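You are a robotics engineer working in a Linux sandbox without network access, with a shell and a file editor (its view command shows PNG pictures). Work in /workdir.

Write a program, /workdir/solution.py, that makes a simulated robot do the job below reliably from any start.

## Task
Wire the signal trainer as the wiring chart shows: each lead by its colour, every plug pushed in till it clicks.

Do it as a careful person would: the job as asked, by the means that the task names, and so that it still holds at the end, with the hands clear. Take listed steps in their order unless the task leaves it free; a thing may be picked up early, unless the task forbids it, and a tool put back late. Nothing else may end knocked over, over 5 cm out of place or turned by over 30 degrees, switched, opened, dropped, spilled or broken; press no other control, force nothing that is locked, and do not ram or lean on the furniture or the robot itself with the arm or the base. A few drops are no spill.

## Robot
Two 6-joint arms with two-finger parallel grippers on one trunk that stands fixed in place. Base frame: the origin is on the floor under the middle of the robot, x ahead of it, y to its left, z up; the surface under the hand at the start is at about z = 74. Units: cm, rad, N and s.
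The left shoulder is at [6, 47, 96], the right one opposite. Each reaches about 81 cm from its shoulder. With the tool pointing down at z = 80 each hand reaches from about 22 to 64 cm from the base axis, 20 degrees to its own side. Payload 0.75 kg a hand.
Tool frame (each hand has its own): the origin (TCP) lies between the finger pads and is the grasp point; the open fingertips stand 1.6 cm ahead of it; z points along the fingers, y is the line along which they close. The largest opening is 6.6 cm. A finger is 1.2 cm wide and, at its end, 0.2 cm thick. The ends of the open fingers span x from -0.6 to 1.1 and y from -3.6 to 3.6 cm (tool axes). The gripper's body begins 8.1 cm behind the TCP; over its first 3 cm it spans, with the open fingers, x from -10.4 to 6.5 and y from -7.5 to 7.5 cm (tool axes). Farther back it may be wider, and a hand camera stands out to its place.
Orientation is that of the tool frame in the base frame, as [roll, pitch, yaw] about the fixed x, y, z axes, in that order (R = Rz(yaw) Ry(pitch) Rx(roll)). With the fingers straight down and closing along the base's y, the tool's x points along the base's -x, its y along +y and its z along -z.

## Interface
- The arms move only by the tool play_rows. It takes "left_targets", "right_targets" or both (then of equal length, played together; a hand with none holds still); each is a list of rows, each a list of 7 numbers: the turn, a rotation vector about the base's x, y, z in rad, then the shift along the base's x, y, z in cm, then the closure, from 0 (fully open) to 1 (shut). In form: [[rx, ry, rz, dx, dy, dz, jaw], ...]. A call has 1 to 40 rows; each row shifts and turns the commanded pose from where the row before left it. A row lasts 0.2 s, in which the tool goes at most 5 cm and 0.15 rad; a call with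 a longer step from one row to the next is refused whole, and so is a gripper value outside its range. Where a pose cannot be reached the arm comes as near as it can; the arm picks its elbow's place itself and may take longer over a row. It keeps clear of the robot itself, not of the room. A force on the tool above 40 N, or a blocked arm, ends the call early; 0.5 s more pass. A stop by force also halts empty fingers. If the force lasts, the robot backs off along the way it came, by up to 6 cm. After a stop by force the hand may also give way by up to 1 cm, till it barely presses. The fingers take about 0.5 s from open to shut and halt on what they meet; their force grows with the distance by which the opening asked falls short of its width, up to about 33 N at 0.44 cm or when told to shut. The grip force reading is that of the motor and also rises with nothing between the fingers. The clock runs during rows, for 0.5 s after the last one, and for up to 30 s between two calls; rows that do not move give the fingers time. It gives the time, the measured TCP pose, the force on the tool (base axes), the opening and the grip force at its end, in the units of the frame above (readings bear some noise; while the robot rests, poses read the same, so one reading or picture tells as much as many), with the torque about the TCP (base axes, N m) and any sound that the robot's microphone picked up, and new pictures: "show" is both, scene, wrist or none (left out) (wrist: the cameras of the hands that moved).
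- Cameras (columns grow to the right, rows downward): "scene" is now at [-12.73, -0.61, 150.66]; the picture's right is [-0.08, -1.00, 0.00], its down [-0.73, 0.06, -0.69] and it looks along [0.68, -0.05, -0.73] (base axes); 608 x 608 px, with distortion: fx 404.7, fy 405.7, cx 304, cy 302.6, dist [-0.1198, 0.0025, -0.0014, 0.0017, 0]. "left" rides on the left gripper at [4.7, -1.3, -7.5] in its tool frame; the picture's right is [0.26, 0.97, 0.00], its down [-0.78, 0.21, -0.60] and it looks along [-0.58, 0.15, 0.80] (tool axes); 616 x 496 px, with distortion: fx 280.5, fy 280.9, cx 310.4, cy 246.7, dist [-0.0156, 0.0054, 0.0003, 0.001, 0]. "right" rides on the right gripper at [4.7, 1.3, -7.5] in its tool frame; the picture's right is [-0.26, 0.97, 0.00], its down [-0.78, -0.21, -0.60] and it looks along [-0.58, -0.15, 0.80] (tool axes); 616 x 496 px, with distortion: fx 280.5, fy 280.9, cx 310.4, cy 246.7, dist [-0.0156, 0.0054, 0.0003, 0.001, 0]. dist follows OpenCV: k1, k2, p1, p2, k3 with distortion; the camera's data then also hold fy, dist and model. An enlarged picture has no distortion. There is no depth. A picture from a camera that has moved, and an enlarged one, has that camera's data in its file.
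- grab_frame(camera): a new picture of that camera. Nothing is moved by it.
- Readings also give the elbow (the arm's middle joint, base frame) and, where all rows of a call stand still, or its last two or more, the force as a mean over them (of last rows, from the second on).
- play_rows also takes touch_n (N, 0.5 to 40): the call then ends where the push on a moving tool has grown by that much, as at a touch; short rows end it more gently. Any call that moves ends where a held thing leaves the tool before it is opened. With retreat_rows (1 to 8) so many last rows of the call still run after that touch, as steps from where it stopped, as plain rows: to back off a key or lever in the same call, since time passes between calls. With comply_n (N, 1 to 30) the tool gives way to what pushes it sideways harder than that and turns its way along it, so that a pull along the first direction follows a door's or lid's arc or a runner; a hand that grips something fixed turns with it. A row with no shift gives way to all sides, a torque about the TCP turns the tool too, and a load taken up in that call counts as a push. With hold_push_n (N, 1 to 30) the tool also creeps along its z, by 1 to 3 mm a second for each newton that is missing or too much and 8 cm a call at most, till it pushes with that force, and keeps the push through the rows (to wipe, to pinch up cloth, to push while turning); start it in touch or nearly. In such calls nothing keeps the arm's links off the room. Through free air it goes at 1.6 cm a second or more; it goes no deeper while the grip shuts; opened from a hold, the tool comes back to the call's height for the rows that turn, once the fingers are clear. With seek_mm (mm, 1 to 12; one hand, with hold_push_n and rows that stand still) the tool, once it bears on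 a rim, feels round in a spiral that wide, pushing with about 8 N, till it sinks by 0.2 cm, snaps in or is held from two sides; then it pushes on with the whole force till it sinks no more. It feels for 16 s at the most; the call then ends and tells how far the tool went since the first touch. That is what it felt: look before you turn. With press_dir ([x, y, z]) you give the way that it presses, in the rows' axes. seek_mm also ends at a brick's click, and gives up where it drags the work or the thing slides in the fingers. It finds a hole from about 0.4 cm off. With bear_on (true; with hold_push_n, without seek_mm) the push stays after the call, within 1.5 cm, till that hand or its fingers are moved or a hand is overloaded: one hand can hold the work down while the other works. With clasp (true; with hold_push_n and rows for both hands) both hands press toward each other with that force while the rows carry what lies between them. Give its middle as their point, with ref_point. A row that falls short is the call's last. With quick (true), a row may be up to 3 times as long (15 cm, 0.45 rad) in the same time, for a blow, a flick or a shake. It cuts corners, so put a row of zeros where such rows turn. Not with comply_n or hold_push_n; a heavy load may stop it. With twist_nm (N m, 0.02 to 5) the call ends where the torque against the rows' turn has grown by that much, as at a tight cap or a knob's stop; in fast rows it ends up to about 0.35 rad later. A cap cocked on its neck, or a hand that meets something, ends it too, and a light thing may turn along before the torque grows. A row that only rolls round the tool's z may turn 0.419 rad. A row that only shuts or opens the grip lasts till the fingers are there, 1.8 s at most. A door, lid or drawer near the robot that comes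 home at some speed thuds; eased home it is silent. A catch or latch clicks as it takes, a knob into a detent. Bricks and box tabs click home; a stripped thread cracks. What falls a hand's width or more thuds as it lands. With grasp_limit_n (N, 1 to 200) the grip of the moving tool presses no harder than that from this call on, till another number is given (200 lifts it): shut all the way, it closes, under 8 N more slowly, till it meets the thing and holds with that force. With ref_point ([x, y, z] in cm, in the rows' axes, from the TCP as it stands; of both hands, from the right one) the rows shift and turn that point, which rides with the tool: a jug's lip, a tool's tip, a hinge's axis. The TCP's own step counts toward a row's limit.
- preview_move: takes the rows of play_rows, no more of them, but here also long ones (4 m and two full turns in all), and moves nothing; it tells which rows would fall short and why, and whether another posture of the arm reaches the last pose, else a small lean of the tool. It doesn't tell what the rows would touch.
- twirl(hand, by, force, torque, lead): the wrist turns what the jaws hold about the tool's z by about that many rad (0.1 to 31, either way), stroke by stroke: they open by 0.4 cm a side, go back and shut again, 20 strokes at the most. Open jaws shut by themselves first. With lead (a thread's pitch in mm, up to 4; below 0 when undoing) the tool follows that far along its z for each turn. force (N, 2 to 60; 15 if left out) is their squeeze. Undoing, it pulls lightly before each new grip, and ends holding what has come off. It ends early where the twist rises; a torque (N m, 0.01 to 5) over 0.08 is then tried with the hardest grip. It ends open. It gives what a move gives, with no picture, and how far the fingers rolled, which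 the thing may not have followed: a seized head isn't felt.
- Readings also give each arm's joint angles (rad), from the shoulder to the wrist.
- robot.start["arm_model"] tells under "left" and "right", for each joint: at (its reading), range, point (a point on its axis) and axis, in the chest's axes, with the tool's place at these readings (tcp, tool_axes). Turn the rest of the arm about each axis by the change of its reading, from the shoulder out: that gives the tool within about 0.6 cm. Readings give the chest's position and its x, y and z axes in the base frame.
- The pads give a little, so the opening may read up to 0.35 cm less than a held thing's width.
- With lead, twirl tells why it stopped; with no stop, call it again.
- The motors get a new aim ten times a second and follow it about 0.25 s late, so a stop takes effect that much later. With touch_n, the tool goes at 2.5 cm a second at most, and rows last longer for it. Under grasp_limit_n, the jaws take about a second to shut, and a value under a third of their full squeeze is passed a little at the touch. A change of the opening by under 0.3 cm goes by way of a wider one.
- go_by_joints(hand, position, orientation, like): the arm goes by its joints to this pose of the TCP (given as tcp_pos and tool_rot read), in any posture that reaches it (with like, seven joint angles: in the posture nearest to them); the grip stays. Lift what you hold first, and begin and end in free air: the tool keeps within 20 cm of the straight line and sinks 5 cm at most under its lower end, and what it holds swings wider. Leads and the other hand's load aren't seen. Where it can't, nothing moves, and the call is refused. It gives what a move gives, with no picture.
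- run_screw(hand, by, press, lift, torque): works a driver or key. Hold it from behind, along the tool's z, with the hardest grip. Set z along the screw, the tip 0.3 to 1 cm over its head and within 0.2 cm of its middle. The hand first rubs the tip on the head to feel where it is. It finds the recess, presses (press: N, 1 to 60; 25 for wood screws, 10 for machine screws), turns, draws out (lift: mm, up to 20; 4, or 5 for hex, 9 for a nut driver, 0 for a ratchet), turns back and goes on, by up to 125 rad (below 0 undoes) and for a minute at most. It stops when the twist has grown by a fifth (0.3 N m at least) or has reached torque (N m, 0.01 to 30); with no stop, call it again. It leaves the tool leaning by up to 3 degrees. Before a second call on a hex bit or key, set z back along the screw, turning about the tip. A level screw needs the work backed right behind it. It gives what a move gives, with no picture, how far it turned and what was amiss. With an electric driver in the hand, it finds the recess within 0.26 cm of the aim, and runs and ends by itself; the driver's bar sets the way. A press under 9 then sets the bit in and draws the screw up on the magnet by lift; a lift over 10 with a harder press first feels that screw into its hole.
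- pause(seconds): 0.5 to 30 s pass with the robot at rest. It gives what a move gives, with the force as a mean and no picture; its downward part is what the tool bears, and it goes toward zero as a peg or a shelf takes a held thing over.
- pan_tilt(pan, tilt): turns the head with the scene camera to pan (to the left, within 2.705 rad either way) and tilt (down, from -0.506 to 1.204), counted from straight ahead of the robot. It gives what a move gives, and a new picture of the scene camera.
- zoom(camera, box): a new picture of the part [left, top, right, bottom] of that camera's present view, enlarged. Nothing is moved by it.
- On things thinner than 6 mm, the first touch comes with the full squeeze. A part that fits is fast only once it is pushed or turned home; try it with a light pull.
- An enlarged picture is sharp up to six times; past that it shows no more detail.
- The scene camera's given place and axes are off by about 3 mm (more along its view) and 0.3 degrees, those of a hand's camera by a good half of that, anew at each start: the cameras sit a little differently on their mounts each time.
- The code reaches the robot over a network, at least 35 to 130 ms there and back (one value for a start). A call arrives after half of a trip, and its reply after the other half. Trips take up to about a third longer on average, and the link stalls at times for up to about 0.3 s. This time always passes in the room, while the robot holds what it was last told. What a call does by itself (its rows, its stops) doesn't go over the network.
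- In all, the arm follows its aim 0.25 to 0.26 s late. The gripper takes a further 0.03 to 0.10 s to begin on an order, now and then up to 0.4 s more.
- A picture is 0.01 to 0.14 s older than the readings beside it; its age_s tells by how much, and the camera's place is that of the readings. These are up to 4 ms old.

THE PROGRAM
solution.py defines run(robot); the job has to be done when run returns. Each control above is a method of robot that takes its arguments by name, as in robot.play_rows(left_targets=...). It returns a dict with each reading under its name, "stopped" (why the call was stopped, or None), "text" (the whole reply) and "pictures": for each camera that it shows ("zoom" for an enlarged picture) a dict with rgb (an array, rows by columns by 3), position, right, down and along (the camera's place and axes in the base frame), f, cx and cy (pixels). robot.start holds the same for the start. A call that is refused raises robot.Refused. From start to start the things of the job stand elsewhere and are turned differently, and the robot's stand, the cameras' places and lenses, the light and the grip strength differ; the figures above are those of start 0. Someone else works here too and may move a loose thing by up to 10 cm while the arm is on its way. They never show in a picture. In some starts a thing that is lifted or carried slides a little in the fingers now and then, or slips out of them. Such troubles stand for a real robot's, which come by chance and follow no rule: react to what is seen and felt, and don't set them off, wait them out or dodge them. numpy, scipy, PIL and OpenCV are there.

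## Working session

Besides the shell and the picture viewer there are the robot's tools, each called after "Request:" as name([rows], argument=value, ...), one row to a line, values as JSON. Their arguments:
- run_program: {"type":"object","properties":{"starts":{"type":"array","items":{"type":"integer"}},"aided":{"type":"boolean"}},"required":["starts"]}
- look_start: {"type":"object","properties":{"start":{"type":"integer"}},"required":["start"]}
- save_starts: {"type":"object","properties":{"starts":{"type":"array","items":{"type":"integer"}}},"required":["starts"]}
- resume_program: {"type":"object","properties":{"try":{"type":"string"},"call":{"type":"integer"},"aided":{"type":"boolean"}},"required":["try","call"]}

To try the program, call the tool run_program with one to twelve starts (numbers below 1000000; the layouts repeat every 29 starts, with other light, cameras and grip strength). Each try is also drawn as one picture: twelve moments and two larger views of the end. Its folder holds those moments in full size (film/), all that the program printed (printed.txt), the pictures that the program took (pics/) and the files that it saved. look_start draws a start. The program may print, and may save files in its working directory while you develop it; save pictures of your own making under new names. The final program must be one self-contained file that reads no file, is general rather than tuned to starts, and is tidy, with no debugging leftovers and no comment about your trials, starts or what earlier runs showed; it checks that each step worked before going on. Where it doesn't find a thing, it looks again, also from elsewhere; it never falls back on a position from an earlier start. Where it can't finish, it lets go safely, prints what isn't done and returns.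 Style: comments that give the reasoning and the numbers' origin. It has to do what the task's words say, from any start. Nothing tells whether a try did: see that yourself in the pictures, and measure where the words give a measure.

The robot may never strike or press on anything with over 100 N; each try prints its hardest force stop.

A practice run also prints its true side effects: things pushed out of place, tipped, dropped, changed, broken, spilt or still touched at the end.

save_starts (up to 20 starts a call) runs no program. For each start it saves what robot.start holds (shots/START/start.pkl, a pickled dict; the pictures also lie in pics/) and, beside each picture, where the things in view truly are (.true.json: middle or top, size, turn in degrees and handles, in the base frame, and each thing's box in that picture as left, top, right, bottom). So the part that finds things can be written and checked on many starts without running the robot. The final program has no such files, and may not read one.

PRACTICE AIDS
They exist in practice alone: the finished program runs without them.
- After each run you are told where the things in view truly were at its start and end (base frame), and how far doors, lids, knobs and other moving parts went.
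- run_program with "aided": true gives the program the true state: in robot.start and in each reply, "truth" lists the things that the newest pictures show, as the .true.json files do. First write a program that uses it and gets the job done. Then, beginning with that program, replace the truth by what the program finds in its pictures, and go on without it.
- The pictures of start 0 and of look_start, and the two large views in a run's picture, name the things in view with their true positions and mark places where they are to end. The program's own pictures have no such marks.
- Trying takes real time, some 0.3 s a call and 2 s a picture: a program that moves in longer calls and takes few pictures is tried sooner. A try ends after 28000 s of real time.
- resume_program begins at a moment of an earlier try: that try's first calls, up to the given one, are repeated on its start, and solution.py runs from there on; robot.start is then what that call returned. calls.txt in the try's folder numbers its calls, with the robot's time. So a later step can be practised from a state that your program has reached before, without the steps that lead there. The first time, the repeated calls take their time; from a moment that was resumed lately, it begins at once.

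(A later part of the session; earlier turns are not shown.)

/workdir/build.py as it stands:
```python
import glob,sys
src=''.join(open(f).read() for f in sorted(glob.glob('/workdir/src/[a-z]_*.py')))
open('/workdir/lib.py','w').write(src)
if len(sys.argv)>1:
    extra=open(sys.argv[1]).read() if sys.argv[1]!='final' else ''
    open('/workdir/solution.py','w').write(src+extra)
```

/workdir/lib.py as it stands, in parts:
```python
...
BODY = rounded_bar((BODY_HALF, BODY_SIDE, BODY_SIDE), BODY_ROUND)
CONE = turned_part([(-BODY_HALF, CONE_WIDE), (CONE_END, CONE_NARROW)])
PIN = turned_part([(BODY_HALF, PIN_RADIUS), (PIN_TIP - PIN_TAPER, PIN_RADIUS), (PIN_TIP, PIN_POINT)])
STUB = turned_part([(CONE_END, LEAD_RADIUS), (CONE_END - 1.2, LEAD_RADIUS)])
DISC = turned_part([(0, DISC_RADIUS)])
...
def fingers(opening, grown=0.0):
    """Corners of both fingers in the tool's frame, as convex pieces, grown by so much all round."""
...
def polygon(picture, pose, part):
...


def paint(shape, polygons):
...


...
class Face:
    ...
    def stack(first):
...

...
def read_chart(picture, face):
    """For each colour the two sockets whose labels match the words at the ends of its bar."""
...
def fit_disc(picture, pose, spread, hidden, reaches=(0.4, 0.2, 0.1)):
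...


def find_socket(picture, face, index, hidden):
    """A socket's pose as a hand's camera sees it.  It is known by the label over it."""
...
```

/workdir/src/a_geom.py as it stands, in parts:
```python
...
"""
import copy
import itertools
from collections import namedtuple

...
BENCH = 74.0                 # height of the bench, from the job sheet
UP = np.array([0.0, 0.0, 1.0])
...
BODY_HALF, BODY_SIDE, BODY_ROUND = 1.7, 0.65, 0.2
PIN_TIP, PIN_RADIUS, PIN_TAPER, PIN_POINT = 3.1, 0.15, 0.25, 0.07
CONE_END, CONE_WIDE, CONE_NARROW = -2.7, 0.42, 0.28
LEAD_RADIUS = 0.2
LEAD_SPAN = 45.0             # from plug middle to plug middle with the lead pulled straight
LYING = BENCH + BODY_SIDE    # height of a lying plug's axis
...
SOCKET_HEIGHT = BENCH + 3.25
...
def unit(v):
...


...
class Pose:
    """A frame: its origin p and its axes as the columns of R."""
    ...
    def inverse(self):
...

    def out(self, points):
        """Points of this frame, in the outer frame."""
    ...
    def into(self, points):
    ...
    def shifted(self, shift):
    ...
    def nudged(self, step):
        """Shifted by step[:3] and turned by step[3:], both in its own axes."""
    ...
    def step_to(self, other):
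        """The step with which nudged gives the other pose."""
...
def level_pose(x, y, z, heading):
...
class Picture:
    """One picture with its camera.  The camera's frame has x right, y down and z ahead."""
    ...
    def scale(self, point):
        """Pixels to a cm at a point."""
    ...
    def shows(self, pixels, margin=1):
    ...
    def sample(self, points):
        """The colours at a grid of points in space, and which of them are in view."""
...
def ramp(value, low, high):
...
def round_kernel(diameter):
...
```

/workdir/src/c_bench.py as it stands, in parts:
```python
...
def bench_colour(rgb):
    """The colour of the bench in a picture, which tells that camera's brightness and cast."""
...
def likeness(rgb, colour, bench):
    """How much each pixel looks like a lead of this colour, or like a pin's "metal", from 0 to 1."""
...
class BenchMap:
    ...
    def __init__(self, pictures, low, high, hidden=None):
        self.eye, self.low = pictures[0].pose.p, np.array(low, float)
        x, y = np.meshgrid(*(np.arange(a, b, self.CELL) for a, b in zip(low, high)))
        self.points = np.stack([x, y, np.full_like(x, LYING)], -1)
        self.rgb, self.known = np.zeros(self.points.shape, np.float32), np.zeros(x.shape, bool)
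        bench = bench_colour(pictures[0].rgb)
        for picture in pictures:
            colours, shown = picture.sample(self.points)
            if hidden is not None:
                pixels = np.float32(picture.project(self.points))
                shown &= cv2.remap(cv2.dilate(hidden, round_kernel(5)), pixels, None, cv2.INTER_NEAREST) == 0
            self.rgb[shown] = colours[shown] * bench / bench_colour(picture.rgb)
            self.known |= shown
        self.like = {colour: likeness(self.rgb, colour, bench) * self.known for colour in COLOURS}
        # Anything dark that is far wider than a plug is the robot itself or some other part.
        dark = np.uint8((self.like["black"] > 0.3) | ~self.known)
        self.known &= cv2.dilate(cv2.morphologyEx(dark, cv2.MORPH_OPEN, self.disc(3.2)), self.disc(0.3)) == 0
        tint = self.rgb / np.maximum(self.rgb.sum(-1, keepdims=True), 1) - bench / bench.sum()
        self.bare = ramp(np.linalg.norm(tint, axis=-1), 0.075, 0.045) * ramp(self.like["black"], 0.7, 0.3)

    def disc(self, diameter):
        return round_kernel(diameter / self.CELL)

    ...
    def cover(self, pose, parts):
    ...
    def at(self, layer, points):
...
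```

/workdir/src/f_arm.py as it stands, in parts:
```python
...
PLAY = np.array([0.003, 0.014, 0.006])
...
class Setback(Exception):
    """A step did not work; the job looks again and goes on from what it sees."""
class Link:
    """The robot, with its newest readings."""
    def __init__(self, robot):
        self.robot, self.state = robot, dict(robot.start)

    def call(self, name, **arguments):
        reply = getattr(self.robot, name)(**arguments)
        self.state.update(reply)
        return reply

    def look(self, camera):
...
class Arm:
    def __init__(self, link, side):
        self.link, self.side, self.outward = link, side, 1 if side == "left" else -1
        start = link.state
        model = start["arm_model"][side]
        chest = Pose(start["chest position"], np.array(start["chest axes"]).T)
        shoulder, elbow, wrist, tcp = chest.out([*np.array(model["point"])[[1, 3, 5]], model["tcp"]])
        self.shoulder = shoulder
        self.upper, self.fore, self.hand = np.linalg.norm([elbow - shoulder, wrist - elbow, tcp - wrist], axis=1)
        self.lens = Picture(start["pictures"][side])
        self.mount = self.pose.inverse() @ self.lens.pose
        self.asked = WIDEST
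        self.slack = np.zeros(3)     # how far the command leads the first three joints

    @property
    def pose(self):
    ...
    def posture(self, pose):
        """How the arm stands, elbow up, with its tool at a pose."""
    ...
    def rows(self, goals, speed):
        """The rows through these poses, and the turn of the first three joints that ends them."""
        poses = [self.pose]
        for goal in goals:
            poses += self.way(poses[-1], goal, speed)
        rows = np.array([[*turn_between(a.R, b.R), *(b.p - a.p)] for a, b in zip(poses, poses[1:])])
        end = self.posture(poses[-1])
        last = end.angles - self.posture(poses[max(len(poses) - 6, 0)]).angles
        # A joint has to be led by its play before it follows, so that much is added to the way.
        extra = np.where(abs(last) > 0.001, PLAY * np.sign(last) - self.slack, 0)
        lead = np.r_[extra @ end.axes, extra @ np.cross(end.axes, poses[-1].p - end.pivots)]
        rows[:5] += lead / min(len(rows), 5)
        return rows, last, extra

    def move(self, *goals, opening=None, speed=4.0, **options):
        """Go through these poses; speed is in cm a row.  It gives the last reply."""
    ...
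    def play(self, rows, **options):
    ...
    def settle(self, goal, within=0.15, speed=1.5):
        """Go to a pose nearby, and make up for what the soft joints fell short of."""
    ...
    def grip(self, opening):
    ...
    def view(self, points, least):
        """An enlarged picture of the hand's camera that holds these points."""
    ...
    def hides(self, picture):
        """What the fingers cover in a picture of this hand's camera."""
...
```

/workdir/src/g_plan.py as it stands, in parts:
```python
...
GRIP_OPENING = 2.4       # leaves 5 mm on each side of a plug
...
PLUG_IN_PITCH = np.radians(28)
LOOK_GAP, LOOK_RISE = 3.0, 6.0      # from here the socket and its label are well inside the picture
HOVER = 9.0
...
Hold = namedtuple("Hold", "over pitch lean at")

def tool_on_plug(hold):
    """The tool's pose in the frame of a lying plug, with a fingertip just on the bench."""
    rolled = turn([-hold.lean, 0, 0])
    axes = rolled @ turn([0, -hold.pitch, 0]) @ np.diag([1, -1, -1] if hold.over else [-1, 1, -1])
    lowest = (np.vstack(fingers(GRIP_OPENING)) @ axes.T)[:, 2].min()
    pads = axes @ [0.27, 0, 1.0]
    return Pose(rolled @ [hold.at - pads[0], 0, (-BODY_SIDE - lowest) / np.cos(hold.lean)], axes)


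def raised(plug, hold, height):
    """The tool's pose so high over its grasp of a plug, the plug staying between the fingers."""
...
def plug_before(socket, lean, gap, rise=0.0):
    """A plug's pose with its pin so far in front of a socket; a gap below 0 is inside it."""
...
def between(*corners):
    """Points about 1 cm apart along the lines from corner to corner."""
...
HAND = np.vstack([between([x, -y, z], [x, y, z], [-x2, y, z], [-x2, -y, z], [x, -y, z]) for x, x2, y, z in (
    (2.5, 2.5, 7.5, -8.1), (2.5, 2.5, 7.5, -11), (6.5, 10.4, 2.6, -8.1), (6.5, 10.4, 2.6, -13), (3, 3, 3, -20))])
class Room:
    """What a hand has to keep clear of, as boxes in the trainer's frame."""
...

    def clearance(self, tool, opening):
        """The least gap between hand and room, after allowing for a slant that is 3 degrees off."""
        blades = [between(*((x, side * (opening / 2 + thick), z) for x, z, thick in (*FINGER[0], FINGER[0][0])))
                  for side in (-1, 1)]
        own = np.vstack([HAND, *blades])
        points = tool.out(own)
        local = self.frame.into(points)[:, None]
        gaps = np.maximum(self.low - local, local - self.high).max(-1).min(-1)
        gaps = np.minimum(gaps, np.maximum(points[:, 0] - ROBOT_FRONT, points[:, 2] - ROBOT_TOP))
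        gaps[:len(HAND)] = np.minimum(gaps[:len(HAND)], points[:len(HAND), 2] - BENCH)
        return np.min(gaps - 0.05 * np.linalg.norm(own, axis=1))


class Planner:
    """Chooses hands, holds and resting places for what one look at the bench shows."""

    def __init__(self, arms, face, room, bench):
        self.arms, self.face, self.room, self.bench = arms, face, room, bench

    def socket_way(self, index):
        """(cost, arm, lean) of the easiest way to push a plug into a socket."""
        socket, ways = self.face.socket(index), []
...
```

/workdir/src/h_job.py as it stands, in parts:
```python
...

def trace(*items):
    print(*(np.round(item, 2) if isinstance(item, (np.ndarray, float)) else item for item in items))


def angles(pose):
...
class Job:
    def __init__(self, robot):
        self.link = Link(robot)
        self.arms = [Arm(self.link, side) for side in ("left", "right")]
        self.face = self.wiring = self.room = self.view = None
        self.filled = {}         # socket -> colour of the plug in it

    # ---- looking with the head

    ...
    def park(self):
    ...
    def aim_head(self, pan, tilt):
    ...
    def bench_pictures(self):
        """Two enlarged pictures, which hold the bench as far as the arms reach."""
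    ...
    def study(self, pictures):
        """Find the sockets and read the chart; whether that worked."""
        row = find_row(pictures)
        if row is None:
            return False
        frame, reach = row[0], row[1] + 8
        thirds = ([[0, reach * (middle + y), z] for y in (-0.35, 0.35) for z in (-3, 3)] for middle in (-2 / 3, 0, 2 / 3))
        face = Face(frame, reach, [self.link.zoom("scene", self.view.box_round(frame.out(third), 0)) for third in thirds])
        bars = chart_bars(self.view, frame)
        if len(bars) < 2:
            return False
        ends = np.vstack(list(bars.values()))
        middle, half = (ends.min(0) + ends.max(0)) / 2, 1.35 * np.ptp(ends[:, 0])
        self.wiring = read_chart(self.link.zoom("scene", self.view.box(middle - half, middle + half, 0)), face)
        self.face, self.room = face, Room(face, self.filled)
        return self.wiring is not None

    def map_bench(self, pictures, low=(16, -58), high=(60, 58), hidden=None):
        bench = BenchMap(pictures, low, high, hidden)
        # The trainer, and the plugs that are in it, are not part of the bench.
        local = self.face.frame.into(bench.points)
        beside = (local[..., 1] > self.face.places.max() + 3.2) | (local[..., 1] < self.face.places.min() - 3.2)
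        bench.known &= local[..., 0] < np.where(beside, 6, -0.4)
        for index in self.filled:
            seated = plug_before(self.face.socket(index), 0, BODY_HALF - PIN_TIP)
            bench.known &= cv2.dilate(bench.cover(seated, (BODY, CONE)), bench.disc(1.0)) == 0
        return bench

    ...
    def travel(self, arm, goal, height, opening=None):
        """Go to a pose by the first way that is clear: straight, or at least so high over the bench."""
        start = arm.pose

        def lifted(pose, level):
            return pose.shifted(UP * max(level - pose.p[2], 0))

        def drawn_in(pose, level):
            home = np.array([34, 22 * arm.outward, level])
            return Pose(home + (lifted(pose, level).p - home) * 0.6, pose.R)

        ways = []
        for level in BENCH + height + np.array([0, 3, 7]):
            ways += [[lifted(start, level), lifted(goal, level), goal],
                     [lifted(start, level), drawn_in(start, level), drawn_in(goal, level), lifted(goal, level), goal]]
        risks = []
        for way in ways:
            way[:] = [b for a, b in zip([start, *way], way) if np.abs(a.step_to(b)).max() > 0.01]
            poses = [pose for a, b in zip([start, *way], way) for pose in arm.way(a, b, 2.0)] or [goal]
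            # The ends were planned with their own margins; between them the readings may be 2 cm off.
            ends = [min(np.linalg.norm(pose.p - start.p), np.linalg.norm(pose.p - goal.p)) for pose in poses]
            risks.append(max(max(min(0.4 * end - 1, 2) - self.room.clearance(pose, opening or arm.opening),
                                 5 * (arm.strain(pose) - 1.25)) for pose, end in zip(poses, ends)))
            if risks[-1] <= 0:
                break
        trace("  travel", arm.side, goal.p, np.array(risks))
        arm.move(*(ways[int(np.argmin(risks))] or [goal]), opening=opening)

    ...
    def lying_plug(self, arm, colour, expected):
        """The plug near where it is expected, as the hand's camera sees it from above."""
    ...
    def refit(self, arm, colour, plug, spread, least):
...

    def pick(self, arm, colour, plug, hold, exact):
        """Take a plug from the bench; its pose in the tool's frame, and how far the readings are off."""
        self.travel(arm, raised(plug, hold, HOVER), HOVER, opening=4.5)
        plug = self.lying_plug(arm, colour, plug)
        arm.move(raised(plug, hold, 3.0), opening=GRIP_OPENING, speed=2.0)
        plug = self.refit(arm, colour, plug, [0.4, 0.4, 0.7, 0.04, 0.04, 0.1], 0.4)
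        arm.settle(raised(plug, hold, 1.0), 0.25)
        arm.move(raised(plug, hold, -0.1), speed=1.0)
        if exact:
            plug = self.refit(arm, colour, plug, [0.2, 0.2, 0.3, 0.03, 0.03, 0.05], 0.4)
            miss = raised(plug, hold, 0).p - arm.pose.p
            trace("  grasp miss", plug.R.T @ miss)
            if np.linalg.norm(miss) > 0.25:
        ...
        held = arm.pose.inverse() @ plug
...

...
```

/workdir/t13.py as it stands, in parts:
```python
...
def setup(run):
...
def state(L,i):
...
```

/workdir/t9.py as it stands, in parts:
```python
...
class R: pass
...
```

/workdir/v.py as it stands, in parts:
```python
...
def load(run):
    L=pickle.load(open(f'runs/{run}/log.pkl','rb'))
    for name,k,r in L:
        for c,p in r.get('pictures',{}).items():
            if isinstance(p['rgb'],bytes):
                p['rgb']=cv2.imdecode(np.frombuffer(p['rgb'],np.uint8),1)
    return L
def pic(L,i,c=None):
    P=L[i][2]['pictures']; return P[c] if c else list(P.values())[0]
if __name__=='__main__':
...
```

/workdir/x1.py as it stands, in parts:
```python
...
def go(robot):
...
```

```bash
cd /workdir; python3 - <<'EOF'
p='src/f_arm.py'; s=open(p).read()
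s=s.replace('''        self.robot, self.state = robot, dict(robot.start)

    def call(self, name, **arguments):
        reply = getattr(self.robot, name)(**arguments)
        self.state.update(reply)
        return reply
''','''        self.robot, self.state, self.heard = robot, dict(robot.start), ""

    def call(self, name, **arguments):
        try:
            reply = getattr(self.robot, name)(**arguments)
        except self.robot.Refused as refusal:
            raise Setback(f"{name} was refused: {refusal}") from refusal
        self.state.update(reply)
        self.heard += f" {reply['heard']}" if "heard" in reply else ""
        return reply
''')
s=s.replace('''        self.slack = np.zeros(3)     # how far the command leads the first three joints
''','''        self.slack = np.zeros(3)     # how far the command leads the first three joints
        self.held = None             # the pose of the plug in the fingers, in the tool's frame
''')
s=s.replace("np.where(abs(last) > 0.001, PLAY * np.sign(last) - self.slack, 0)","np.where(abs(last) > 0.001 + PLAY / 4, PLAY * np.sign(last) - self.slack, 0)")
open(p,'w').write(s)

p='src/c_bench.py'; s=open(p).read()
s=s.replace('''* ramp(self.like["black"], 0.7, 0.3)

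''','''* ramp(self.like["black"], 0.7, 0.3)
        self.bulky = cv2.morphologyEx(np.uint8((self.bare < 0.5) & self.known), cv2.MORPH_OPEN, self.disc(3.0))

''')
open(p,'w').write(s)

p='src/g_plan.py'; s=open(p).read()
s=s.replace('''    def clearance(self, tool, opening):''','''    def clearance(self, tool, opening, held=None):''')
s=s.replace('''        own = np.vstack([HAND, *blades])
''','''        load = [] if held is None else [held.out(between([CONE_END, 0, -BODY_SIDE], [PIN_TIP, 0, -BODY_SIDE]))]
        own = np.vstack([HAND, *blades, *load])
''')
i=s.index("class Planner:")
s=s[:i]+'''Direct = namedtuple("Direct", "cost colour plug arm hold socket lean")
Relay = namedtuple("Relay", "cost colour plug arm hold place hold_there")
PLUG_IN_HOLD = Hold(True, PLUG_IN_PITCH, 0, 0)


class Planner:
    """Chooses the next plug, with hand and hold, from what one look at the bench shows.

    A plug goes straight into its socket where one hand can do that.  Otherwise it is first laid
    down again, pointing at the trainer, where the hand for that socket can take it."""

    def __init__(self, arms, face, room, bench):
        self.arms, self.face, self.room, self.bench = arms, face, room, bench
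        self.socket_ways = functools.cache(self.socket_ways)

    def socket_ways(self, index):
        """(cost, arm, lean) of each arm's easiest way to push a plug into a socket, the best first."""
        socket, held, best = self.face.socket(index), tool_on_plug(PLUG_IN_HOLD), []
        for arm in self.arms:
            ways = []
            for lean in np.radians(np.arange(-35, 36, 5)):
                tools = [plug_before(socket, lean, *at) @ held for at in ((LOOK_GAP, LOOK_RISE), (3, 0), (-PIN_DEPTH, 0))]
                strain = max(arm.strain(tool) for tool in tools)
                if strain < 1.1 and self.room.clearance(tools[-1], GRIP_OPENING) > 0:
                    ways.append((strain ** 2 + 4 * lean ** 2, arm, lean))
            best += sorted(ways, key=cheapest)[:1]
        return sorted(best, key=cheapest)

    def clutter(self, colour, plug, at):
        """How much of the fingers' way to this place on a plug is taken by other things."""
        own = cv2.dilate(self.bench.cover(plug, (BODY, CONE, STUB, PIN)), self.bench.disc(0.9))
        foreign = np.max([like for other, like in self.bench.like.items() if other not in (colour, "black")], axis=0)
        taken = np.maximum(foreign, (1 - self.bench.bare) * (1 - own) * self.bench.known)
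        x, y = np.meshgrid(np.arange(at - 1.2, at + 1.05, 0.125), np.arange(-1.7, 1.75, 0.125))
        points = plug.out(np.stack([x, y, np.where(abs(y) < BODY_SIDE, 0.5, -0.3)], -1))
        return float(np.mean(self.bench.at(taken, points)))

    def overhang(self, tool):
        """How much of the hand hangs low over other work, such as the tray, which is 7 cm high at most."""
        points = tool.out(HAND)
        under = self.bench.at(self.bench.bulky, points * [1, 1, 0] + UP * LYING)
        return float(np.sum(under * (points[:, 2] < BENCH + 8))) / 10

    def holds(self, arm, colour, plug, overs, pitches, places):
        """(cost, hold) for each way in which this arm can pick up a plug, the cheapest first."""
        clutter = {at: self.clutter(colour, plug, at) for at in places}
        found = []
        for hold in map(Hold._make, itertools.product(overs, pitches, np.radians([0, -10, 10, -20, 20, -27, 27]), places)):
            tool = raised(plug, hold, 0)
            strain = max(arm.strain(tool), arm.strain(raised(plug, hold, HOVER)))
            if strain < 1:
                gap = min(self.room.clearance(raised(plug, hold, height), GRIP_OPENING) for height in (0, 3))
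                if gap > -0.25:
                    found.append((strain ** 2 + 8 * hold.lean ** 2 + 0.4 * abs(hold.at) + 25 * clutter[hold.at]
                                  + 4 * max(0.4 - gap, 0) + 3 * self.overhang(tool), hold))
        return sorted(found, key=cheapest)

    @staticmethod
    def turns_short(arm, start, goal):
        """Whether the hand gets there by the short way round, which does not wind up the lead."""
        return abs(arm.posture(goal).roll - arm.posture(start).roll) < np.pi

    def direct(self, colour, plug, index):
        """The ways to take a plug from where it lies into a socket."""
        for cost, arm, lean in self.socket_ways(index):
            goal = plug_before(self.face.socket(index), lean, 0) @ tool_on_plug(PLUG_IN_HOLD)
            for more, hold in self.holds(arm, colour, plug, [True], [PLUG_IN_PITCH], (0, -0.6)):
                if abs(hold.lean) < 0.36 and more < 3 and self.turns_short(arm, raised(plug, hold, 0), goal):
                    yield Direct(cost + more, colour, plug, arm, hold, index, lean)

    def resting_places(self, colour, index, anchor):
        """(cost, pose) of clear places from which a plug can go straight into this socket."""
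        bench, socket, places = self.bench, self.face.socket(index), []
        own = cv2.dilate(np.uint8(bench.like[colour] > 0.3), bench.disc(0.9))
        taken = np.uint8((bench.bare < 0.5) & (own == 0) | ~bench.known)
        room = cv2.distanceTransform(1 - taken, cv2.DIST_L2, 5) * bench.CELL
        for (cost, arm, _), back, aside, heading in itertools.product(
                self.socket_ways(index), np.arange(11, 28, 2.0), np.arange(-30, 31, 2.5), (0.1, 0.6)):
            plug = socket @ level_pose(-back, aside, LYING - SOCKET_HEIGHT, heading * arm.outward)
            free = bench.at(room, plug.out([[-1.5, 0, 0], [0, 0, 0], [1.5, 0, 0]])).min()
            if free < 0.5 or anchor is not None and np.linalg.norm(plug.p - anchor) > 0.72 * LEAD_SPAN:
                continue
            # The lead is springy and may swing a plug round a little when it is let go.
            strain = max(arm.strain(raised(plug.nudged([0, 0, 0, 0, 0, swing]), PLUG_IN_HOLD, 0)) for swing in (-0.35, 0.35))
            if strain < 1 and self.room.clearance(raised(plug, PLUG_IN_HOLD, 0), GRIP_OPENING) > 1.2:
                places.append((cost + strain ** 2 + 0.03 * np.hypot(back, aside) + 0.5 * max(3.5 - free, 0) ** 2, plug))
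        return sorted(places, key=cheapest)

    def relay(self, colour, plug, places):
        """The easiest way of each arm and each side of its hand to lay a plug on one of these places."""
        for arm, over in itertools.product(self.arms, (False, True)):
            holds = self.holds(arm, colour, plug, [over], np.radians([0, -15, 15, 28]), (0, -0.9, 0.9, -2.2, -3.3))
            options = []
            for cost, hold in holds[:6]:
                start, found = raised(plug, hold, 0), len(options)
                for (more, place), lean in itertools.product(places, np.radians([0, -18, 18])):
                    there = hold._replace(lean=lean)
                    tool = raised(place, there, 0)
                    strain = max(arm.strain(tool), arm.strain(raised(place, there, 4)))
                    if strain < 1 and self.turns_short(arm, start, tool) and self.room.clearance(tool, GRIP_OPENING) > 1:
                        options.append(Relay(cost + more + strain ** 2 + 5 * lean ** 2 + abs(hold.pitch) + 3 * self.overhang(tool)
                                             + 0.03 * np.linalg.norm(place.p - plug.p), colour, plug, arm, hold, place, there))
                    if len(options) > found + 30:
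                        break
            yield from sorted(options, key=cheapest)[:1]

    def next_step(self, plugs, sockets, seated, failed):
        """The best step, or None.  For each colour: its loose plugs, its open sockets, its seated plug."""
        def under_sockets(plug):
            x, y, _ = self.face.frame.into(plug.p)
            return x > -7.5 and self.face.places.min() - 6 < y < self.face.places.max() + 6

        # A plug that lies under the sockets is out of reach once other plugs stand over it.
        loose = [(colour, plug) for colour in plugs for plug in plugs[colour]]
        pressing = [plug for _, plug in loose if under_sockets(plug)]

        def own_socket(colour, plug):
            """Of a lead's two ends, the left one is for the left socket."""
            return sorted(sockets[colour])[-1 if any(other.p[1] > plug.p[1] for other in plugs[colour]) else 0]

        def total(step):
            cost = step.cost - 4 * under_sockets(step.plug) - 0.06 * step.plug.p[0] - (step.colour in seated)
            for past in failed:
                if past.colour == step.colour and np.linalg.norm(past.plug.p - step.plug.p) < 5:
                    cost += 1 + 2 * (past.arm is step.arm and past.hold == step.hold)
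            if isinstance(step, Relay):
                return cost + 2.5
            place = self.face.socket(step.socket).p
            return (cost + 1.5 * (step.socket != own_socket(step.colour, step.plug))
                    + 7 * any(abs(plug.p[1] - place[1]) < 9 for plug in pressing if plug is not step.plug))

        steps = [step for colour, plug in loose for index in sockets[colour] for step in self.direct(colour, plug, index)]
        # Planning a relay is slow, so it is left out for a plug whose best case would not win.
        for bound, colour, plug in sorted(((total(Relay(1.0, colour, plug, *[None] * 4)), colour, plug) for colour, plug in loose), key=cheapest):
            if bound < min(map(total, steps), default=np.inf):
                steps += self.relay(colour, plug, self.resting_places(colour, own_socket(colour, plug), seated.get(colour)))
        for step in sorted(steps, key=total)[:1]:
            trace("PLAN", type(step).__name__, step.colour, step.plug.p, angles(step.plug)[2], step.arm.side, np.array(step.hold), "cost", step.cost, total(step),
                  *((step.socket, step.lean) if isinstance(step, Direct) else (step.place.p, angles(step.place)[2], step.hold_there.lean)))
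        return min(steps, key=total, default=None)
'''
s=s.replace('''def tool_on_plug(hold):''','''def cheapest(option):
    return option[0]


@functools.cache
def tool_on_plug(hold):''')
open(p,'w').write(s)

p='src/a_geom.py'; s=open(p).read()
s=s.replace("import copy\n","import copy\nimport functools\n")
s=s.replace("LEAD_RADIUS = 0.2\n","PIN_DEPTH = PIN_TIP - BODY_HALF      # how deep the pin is when the body meets the socket\nLEAD_RADIUS = 0.2\n")
open(p,'w').write(s)

p='src/h_job.py'; s=open(p).read()
s=s.replace('''        self.filled = {}         # socket -> colour of the plug in it
''','''        self.filled = {}         # socket -> colour of the plug in it
        self.failed = []         # the steps that did not work
''')
s=s.replace("plug_before(self.face.socket(index), 0, BODY_HALF - PIN_TIP)","plug_before(self.face.socket(index), 0, -PIN_DEPTH)")
s=s.replace("self.room.clearance(pose, opening or arm.opening),","self.room.clearance(pose, opening or arm.opening, arm.held),")
s=s.replace("self.face, self.room = face, Room(face, self.filled)","self.face, self.room = face, Room(face, self.filled)")
i=s.index("    def pick(self")
s=s[:i]+'''    def pick(self, step):
        """Take a plug from the bench; by how much the readings put the bench too high."""
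        arm, colour, hold, exact = step.arm, step.colour, step.hold, isinstance(step, Direct)
        self.travel(arm, raised(step.plug, hold, HOVER), HOVER, opening=4.5)
        plug = self.lying_plug(arm, colour, step.plug)
        arm.move(raised(plug, hold, 3.0), opening=GRIP_OPENING, speed=2.0)
        plug = self.refit(arm, colour, plug, [0.4, 0.4, 0.7, 0.04, 0.04, 0.1], 0.3)
        arm.settle(raised(plug, hold, 1.0), 0.25)
        arm.move(raised(plug, hold, -0.1), speed=1.0)
        if exact:
            plug = self.refit(arm, colour, plug, [0.2, 0.2, 0.3, 0.03, 0.03, 0.05], 0.3)
            miss = raised(plug, hold, 0).p - arm.pose.p
            trace("  grasp miss", plug.R.T @ miss)
            if np.linalg.norm(miss) > 0.3:
                arm.move(raised(plug, hold, -0.05), speed=1.0)
        held = arm.pose.inverse() @ plug
        arm.grip(0.0)
        trace("  gripped", arm.opening)
        if not (1.08 < arm.opening < 1.36 if exact else 0.15 < arm.opening < 1.9):
            raise Setback(f"the fingers closed to {arm.opening} cm on the {colour} plug")
        # The pads centre the plug and square it up; only its slant and place between them remain.
        pin = unit(held.R[:, 0] * [1, 0, 1])
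        side = np.array([0, np.sign(held.R[1, 1]), 0])
        arm.held = Pose(held.p * [1, 0, 1], np.column_stack([pin, side, np.cross(pin, side)]))
        arm.move(arm.pose.shifted(raised(plug, hold, 3.0).p - raised(plug, hold, 0).p), speed=2.0)
        return plug.p[2] - LYING

    def let_go(self, arm):
        """Open just enough to free the plug, and draw the fingers back along themselves."""
        arm.held = None
        arm.grip(max(GRIP_OPENING, arm.opening + 0.6) if arm.asked == 0 else arm.asked)
        arm.move(arm.pose.shifted(-4.5 * arm.pose.R[:, 2]), speed=1.5)

    def relay(self, step):
        place = step.place.shifted(UP * self.pick(step))
        self.travel(step.arm, raised(place, step.hold_there, 3.0), 7.0)
        step.arm.move(raised(place, step.hold_there, 0.0), speed=1.0)
        self.let_go(step.arm)

    def recover(self, arm):
        """After a setback: put what the hand holds on the bench, away from the trainer, and rise."""
        for _ in range(3):
            try:
                if arm.held is not None and arm.opening > 0.15:
                    frame, pose = self.face.frame, arm.pose
                    back = pose.shifted(frame.R[:, 0] * min(-12 - frame.into(pose.p)[0], 0))
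                    lowest = pose.out(np.vstack(fingers(arm.opening)))[:, 2].min()
                    arm.held = None
                    arm.move(back, back.shifted(UP * (BENCH + 0.3 - lowest)), speed=1.5)
                self.let_go(arm)
                return
            except Setback as setback:
                print(f"While letting go, {setback}.")

    # ---- plugging in

    def socket_in_view(self, arm, index):
        picture = arm.view(self.face.socket(index).out([[x, y, z] for x in (-2, 2) for y in (-5, 5) for z in (-1, 3)]), 280)
        plug = [polygon(picture, arm.pose @ arm.held, part) for part in (BODY, PIN)]
        return find_socket(picture, self.face, index, arm.hides(picture) | paint(picture.rgb.shape[:2], plug))

    def refit_socket(self, arm, socket, spread):
        picture, plug = arm.view(socket.out(DISC * (1.3 + spread)), 105), arm.pose @ arm.held
        covered = paint(picture.rgb.shape[:2], [polygon(picture, plug, part) for part in (BODY, PIN)])
        hidden = arm.hides(picture) | cv2.dilate(covered, round_kernel(0.2 * picture.scale(plug.p)))
        fitted, share = fit_disc(picture, socket, [spread, spread, spread, 0.005, 0.06 * spread + 0.01, 0.06 * spread + 0.01], hidden)
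        trace("  disc", socket.step_to(fitted)[:3], share, "tip", self.tip(arm, fitted), angles(fitted.inverse() @ plug))
        if share < 0.4:
            raise Setback("the socket does not show where it should")
        return fitted

    @staticmethod
    def tip(arm, socket):
        """The pin's tip in the socket's frame: its depth, and how far it is left of the axis and over it."""
        return socket.into((arm.pose @ arm.held).out([PIN_TIP, 0, 0]))

    def plug_in(self, step):
        arm = step.arm

        def tool(socket, gap, rise=0.0):
            return plug_before(socket, step.lean, gap, rise) @ arm.held.inverse()

        self.pick(step)
        self.travel(arm, tool(self.face.socket(step.socket), LOOK_GAP, LOOK_RISE), HOVER)
        socket = self.socket_in_view(arm, step.socket)
        if socket is None:
            arm.move(tool(self.face.socket(step.socket), LOOK_GAP + 2, LOOK_RISE - 2), speed=1.5)
            socket = self.socket_in_view(arm, step.socket)
        if socket is None:
            raise Setback("the hand's camera does not find the socket")
        trace("  socket", self.face.socket(step.socket).step_to(socket) * [1, 1, 1, 57, 57, 57])
        arm.move(tool(socket, 3.0), tool(socket, 2.0), speed=1.5)
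        for _ in range(3):
            # The plug may have shifted in the fingers, on its way or against the socket's rim.
            plug = self.refit(arm, step.colour, arm.pose @ arm.held, [0.4, 0.15, 0.3, 0.03, 0.06, 0.03], 0.25)
            arm.held = arm.pose.inverse() @ plug
            socket = self.refit_socket(arm, socket, 0.6)
            # Going only forward keeps every joint on one side of its play.
            for gap in (1.2, 0.65, 0.25):
                arm.move(tool(socket, gap), speed=0.25)
                socket = self.refit_socket(arm, socket, 0.15)
            if self.enter(arm, socket) and self.push_home(arm, socket):
                self.filled[step.socket] = step.colour
                self.let_go(arm)
                return
            arm.move(arm.pose.shifted(-socket.R[:, 0] * (self.tip(arm, socket)[0] + 3)), tool(socket, 2.0), speed=1.0)
        raise Setback(f"the {step.colour} plug does not go in")

    def enter(self, arm, socket):
        """Steer the pin's tip into the hole; whether it got past the rim."""
        for depth in (0.3, 0.45):
            arm.move(arm.pose.shifted(socket.R @ ([depth, 0, 0] - self.tip(arm, socket))), speed=0.25)
            trace("  enter", self.tip(arm, socket), self.link.state[arm.side + "_ft_force"])
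            if self.tip(arm, socket)[0] > 0.17:
                return True
        return False

    def push_home(self, arm, socket):
        """Push until the plug snaps in; whether it did.

        The arm is a spring of about 15 N to the cm: the catch takes some 12 N, and the push is
        given up at twice that."""
        along, start, led = socket.R[:, 0], self.tip(arm, socket)[0], 0.0
        self.link.heard = ""
        step = PIN_DEPTH - start + 0.2
        while "snap" not in self.link.heard and led < 1.7:
            before, rows = self.tip(arm, socket)[0], int(step / 0.3) + 1
            try:
                arm.play([[0, 0, 0, *(along * step / rows)]] * rows)
            except Setback as setback:
                trace("  push stopped", str(setback)[:80])
                led = 0.0      # a stop takes the push off by itself
                break
            led, step = led + step - (self.tip(arm, socket)[0] - before), 0.22
            trace("  push", self.tip(arm, socket), led, self.link.state[arm.side + "_ft_force"], self.link.heard)
            if self.tip(arm, socket)[0] > PIN_DEPTH + 0.5:
                break
        # Left loaded, the hand would spring forward when it opens.
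        arm.play([[0, 0, 0, *(-along * led / 2)]] * 2)
        trace("  eased", self.tip(arm, socket), self.link.state[arm.side + "_ft_force"], self.link.heard)
        return "snap" in self.link.heard and "pop" not in self.link.heard and self.tip(arm, socket)[0] > PIN_DEPTH - 0.3

    # ---- the whole job

    def open_sockets(self):
        sockets = {colour: [index for index in pair if index not in self.filled] for colour, pair in self.wiring.items()}
        return {colour: indices for colour, indices in sockets.items() if indices}

    def check_seated(self, pictures):
        """Strike off the plugs that no longer stand in their sockets."""
        for index, colour in list(self.filled.items()):
            x, y = np.meshgrid(np.arange(-3.5, 1, 0.25), np.linspace(-0.35, 0.35, 5))
            points = self.face.socket(index).out(np.stack([x, y, np.full_like(x, BODY_SIDE)], -1))
            picture = max(pictures, key=lambda picture: picture.sample(points)[1].sum())
            like = likeness(picture.sample(points)[0], colour, bench_colour(picture.rgb))
            trace("  seated", index, colour, "".join(str(int(v * 9.9)) for v in like.mean(0)))
            if like[:, 6:13].mean() < 0.3:
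                print(f"The {colour} plug has come out of its socket.")
                del self.filled[index]

    def wire(self):
        self.park()
        for pan, tilt in HEAD_POSES:
            self.aim_head(pan, tilt)
            if self.study(self.bench_pictures()):
                break
        else:
            raise Setback("the sockets or the chart cannot be read")
        trace(self.wiring, self.face.frame.p)
        for _ in range(MOST_STEPS):
            pictures = self.bench_pictures()
            self.check_seated(pictures)
            self.room, sockets = Room(self.face, self.filled), self.open_sockets()
            if not sockets:
                return
            bench = self.map_bench(pictures)
            found = {colour: bench.plugs(colour) for colour in sockets}
            trace("PLUGS", *[f"{colour}:" + ",".join(f"{score:.2f}({pose.p[0]:.0f} {pose.p[1]:.0f} {angles(pose)[2]:.0f})" for score, pose in hits[:len(sockets[colour]) + 1]) for colour, hits in found.items()])
            plugs = {colour: [pose for score, pose in hits[:len(sockets[colour])] if score > 0.5] for colour, hits in found.items()}
            seated = {colour: self.face.socket(index).p for index, colour in self.filled.items()}
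            step = Planner(self.arms, self.face, self.room, bench).next_step(plugs, sockets, seated, self.failed)
            if step is None:
                raise Setback("no plug is in reach")
            try:
                (self.plug_in if isinstance(step, Direct) else self.relay)(step)
            except Setback as setback:
                print(f"Setback: {setback}.")
                trace(f"SETBACK {setback}")
                self.failed.append(step)
                self.recover(step.arm)
            self.room = Room(self.face, self.filled)
            self.park()


def run(robot):
    job = Job(robot)
    try:
        job.wire()
    except Setback as setback:
        print(f"Giving up: {setback}.")
    trace("OPEN", job.wiring and job.open_sockets())
'''
s=s.replace('''def trace(*items):''','''HEAD_POSES = ((0.0, 0.85), (0.0, 0.7), (0.2, 0.8), (-0.2, 0.8))      # pan and tilt
MOST_STEPS = 26


def trace(*items):''')
open(p,'w').write(s)
EOF
cat > dev.py <<'EOF'


import pickle, traceback, time
np.set_printoptions(precision=2, suppress=True, linewidth=200)
LOG = []
OUT = open('trace.txt', 'w')
_call = Link.call
def logged(self, name, **k):
    r = _call(self, name, **k)
    r2 = {a: b for a, b in r.items()}
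    if 'pictures' in r2:
        r2['pictures'] = {c: {**p, 'rgb': cv2.imencode('.png', np.ascontiguousarray(p['rgb']))[1].tobytes()} for c, p in r['pictures'].items()}
    LOG.append((name, k, r2))
    if r.get('heard') and r['heard'] != 'snap': trace('HEARD', r['heard'])
    return r
Link.call = logged
def trace(*items):
    print(f'[{len(LOG)-1}]', *(np.round(item, 2) if isinstance(item, (np.ndarray, float)) else item for item in items), file=OUT, flush=True)

_run = run
def run(robot):
    LOG.append(('start', {}, robot.start))
    try:
        _run(robot)
    except Exception:
        traceback.print_exc(file=OUT); print('CRASH')
    finally:
        OUT.flush()
        for part in range(0, len(LOG), 200):
            pickle.dump(LOG[part:part + 200], open(f'log{part // 200:02d}.pkl', 'wb'))
EOF
python3 - <<'EOF'
s=open('/workdir/v.py').read()
s=s.replace("    L=pickle.load(open(f'runs/{run}/log.pkl','rb'))\n    for name,k,r in L:\n        for c,p in r.get('pictures',{}).items():\n            if isinstance(p['rgb'],bytes):\n                p['rgb']=cv2.imdecode(np.frombuffer(p['rgb'],np.uint8),1)\n    return L",
"    import glob\n    return sum((pickle.load(open(f,'rb')) for f in sorted(glob.glob(f'/workdir/runs/{run}/log*.pkl'))),[])")
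s=s.replace("    P=L[i][2]['pictures']; return P[c] if c else list(P.values())[0]","    P=L[i][2]['pictures']; p=dict(P[c] if c else list(P.values())[0])\n    if isinstance(p['rgb'],bytes): p['rgb']=cv2.imdecode(np.frombuffer(p['rgb'],np.uint8),1)\n    return p")
open('/workdir/v.py','w').write(s)
EOF
python3 build.py; python3 build.py dev.py; cat > t16.py <<'EOF'
from t13 import *
import time,lib
for run in ('011_start0','011_start1','011_start4','011_start16'):
    L,face=setup(run); rb=R(); rb.start=L[0][2]; job=Job(rb); job.face=face; job.room=Room(face,{})
    job.wiring=read_chart(Picture(pic(L,9)),face)
    t=time.time(); bench=job.map_bench([Picture(pic(L,4)),Picture(pic(L,5))]); sockets=job.open_sockets()
    plugs={c:[p for s,p in bench.plugs(c)[:2] if s>0.5] for c in sockets}; t1=time.time()
    pl=Planner(job.arms,face,job.room,bench)
    print(run,[(k,[(round(c,1),a.side[0],round(l*57)) for c,a,l in pl.socket_ways(k)]) for k in range(11)])
    pl.next_step(plugs,sockets,{},[]); print(t1-t,time.time()-t1)
    t1=time.time()
    pl.next_step({'black':plugs['black'][:]},{'black':[8]},{},[]); 
    left=max(plugs['black'],key=lambda p:p.p[1])
    pl.next_step({'black':[left]},{'black':[8]},{'black':face.socket(9).p},[]); print(time.time()-t1)
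EOF
python3 t16.py
```

```text
011_start0 [(0, [(np.float64(0.2), 'l', -10)]), (1, [(np.float64(0.1), 'l', -5)]), (2, [(np.float64(0.1), 'l', 5)]), (3, [(np.float64(0.5), 'l', 15), (np.float64(1.8), 'r', -25)]), (4, [(np.float64(1.0), 'r', -20), (np.float64(1.1), 'l', 20)]), (5, [(np.float64(0.4), 'r', -10), (np.float64(1.9), 'l', 25)]), (6, [(np.float64(0.1), 'r', -5)]), (7, [(np.float64(0.0), 'r', 0)]), (8, [(np.float64(0.1), 'r', 5)]), (9, [(np.float64(0.3), 'r', 10)]), (10, [(np.float64(0.7), 'r', 15)])]
PLAN Direct blue [ 42.38 -25.12  74.65] -90.0 right [1.   0.49 0.   0.  ] cost 0.44 -2.1 5 -0.17
7.6505067348480225 1.498274803161621
PLAN Direct black [ 39.25 -15.12  74.65] -100.0 right [ 1.    0.49 -0.17  0.  ] cost 0.63 -1.73 8 0.09
PLAN Relay black [39.75 28.25 74.65] 90.0 left [1.   0.49 0.   0.  ] cost 3.24 2.36 [41.02 -6.16 74.65] -5.6 0.31
0.964768648147583
011_start1 [(0, [(np.float64(0.5), 'l', -10)]), (1, [(np.float64(0.2), 'l', -10)]), (2, [(np.float64(0.0), 'l', -5)]), (3, [(np.float64(0.1), 'l', 5)]), (4, [(np.float64(0.5), 'l', 15), (np.float64(2.1), 'r', -30)]), (5, [(np.float64(1.1), 'l', 20), (np.float64(1.2), 'r', -20)]), (6, [(np.float64(0.5), 'r', -15), (np.float64(2.0), 'l', 25)]), (7, [(np.float64(0.2), 'r', -5)]), (8, [(np.float64(0.0), 'r', 0)]), (9, [(np.float64(0.1), 'r', 5)]), (10, [(np.float64(0.3), 'r', 10)])]
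PLAN Direct blue [51.   14.62 74.65] 80.0 left [1.   0.49 0.35 0.  ] cost 1.89 -5.17 1 -0.17
6.632686614990234 0.7613615989685059
PLAN Direct black [ 40.5  -28.12  74.65] -90.0 right [1.   0.49 0.   0.  ] cost 0.01 -2.42 8 0.0
PLAN Relay black [31.88 14.38 74.65] 100.0 left [1.   0.26 0.   0.  ] cost 2.3 1.89 [37.75 -3.48 74.65] -5.7 0.31
1.2271995544433594
011_start4 [(0, [(np.float64(0.7), 'l', -15)]), (1, [(np.float64(0.4), 'l', -10)]), (2, [(np.float64(0.1), 'l', -5)]), (3, [(np.float64(0.0), 'l', 0)]), (4, [(np.float64(0.1), 'l', 5)]), (5, [(np.float64(0.5), 'l', 15), (np.float64(2.0), 'r', -30)]), (6, [(np.float64(1.1), 'r', -20), (np.float64(1.1), 'l', 20)]), (7, [(np.float64(0.5), 'r', -15), (np.float64(2.0), 'l', 30)]), (8, [(np.float64(0.2), 'r', -5)]), (9, [(np.float64(0.0), 'r', 5)]), (10, [(np.float64(0.2), 'r', 10)])]
PLAN Direct blue [49.25 38.12 74.65] 70.0 left [1.   0.49 0.   0.  ] cost 0.5 -4.96 5 0.26
6.276073455810547 0.7006640434265137
PLAN Direct black [ 28.12 -24.88  74.65] -90.0 right [1.   0.49 0.   0.  ] cost 0.16 -1.53 8 -0.09
PLAN Relay black [31.88 18.62 74.65] 80.0 left [1.   0.26 0.   0.  ] cost 2.48 2.07 [37.64 -4.18 74.65] -5.5 0.31
1.0133435726165771
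011_start16 [(0, [(np.float64(0.1), 'l', -5)]), (1, [(np.float64(0.1), 'l', 0)]), (2, [(np.float64(0.4), 'l', 10), (np.float64(2.0), 'r', -30)]), (3, [(np.float64(0.9), 'r', -15), (np.float64(1.2), 'l', 20)]), (4, [(np.float64(0.3), 'r', -10), (np.float64(2.2), 'l', 30)]), (5, [(np.float64(0.1), 'r', -5)]), (6, [(np.float64(0.0), 'r', 5)]), (7, [(np.float64(0.1), 'r', 5)]), (8, [(np.float64(0.3), 'r', 10)]), (9, [(np.float64(0.6), 'r', 15)]), (10, [(np.float64(1.1), 'r', 15)])]
PLAN Direct blue [ 50.75 -41.62  74.65] -80.0 right [ 1.    0.49 -0.35  0.  ] cost 1.39 -5.65 5 -0.09
6.997015714645386 0.7820525169372559
PLAN Direct black [ 43.25 -40.38  74.65] -80.0 right [1.   0.49 0.   0.  ] cost 0.27 -2.33 8 0.17
PLAN Direct black [30.88  1.12 74.65] 120.0 right [1.   0.49 0.35 0.  ] cost 2.17 -0.69 8 0.17
0.06933832168579102
```

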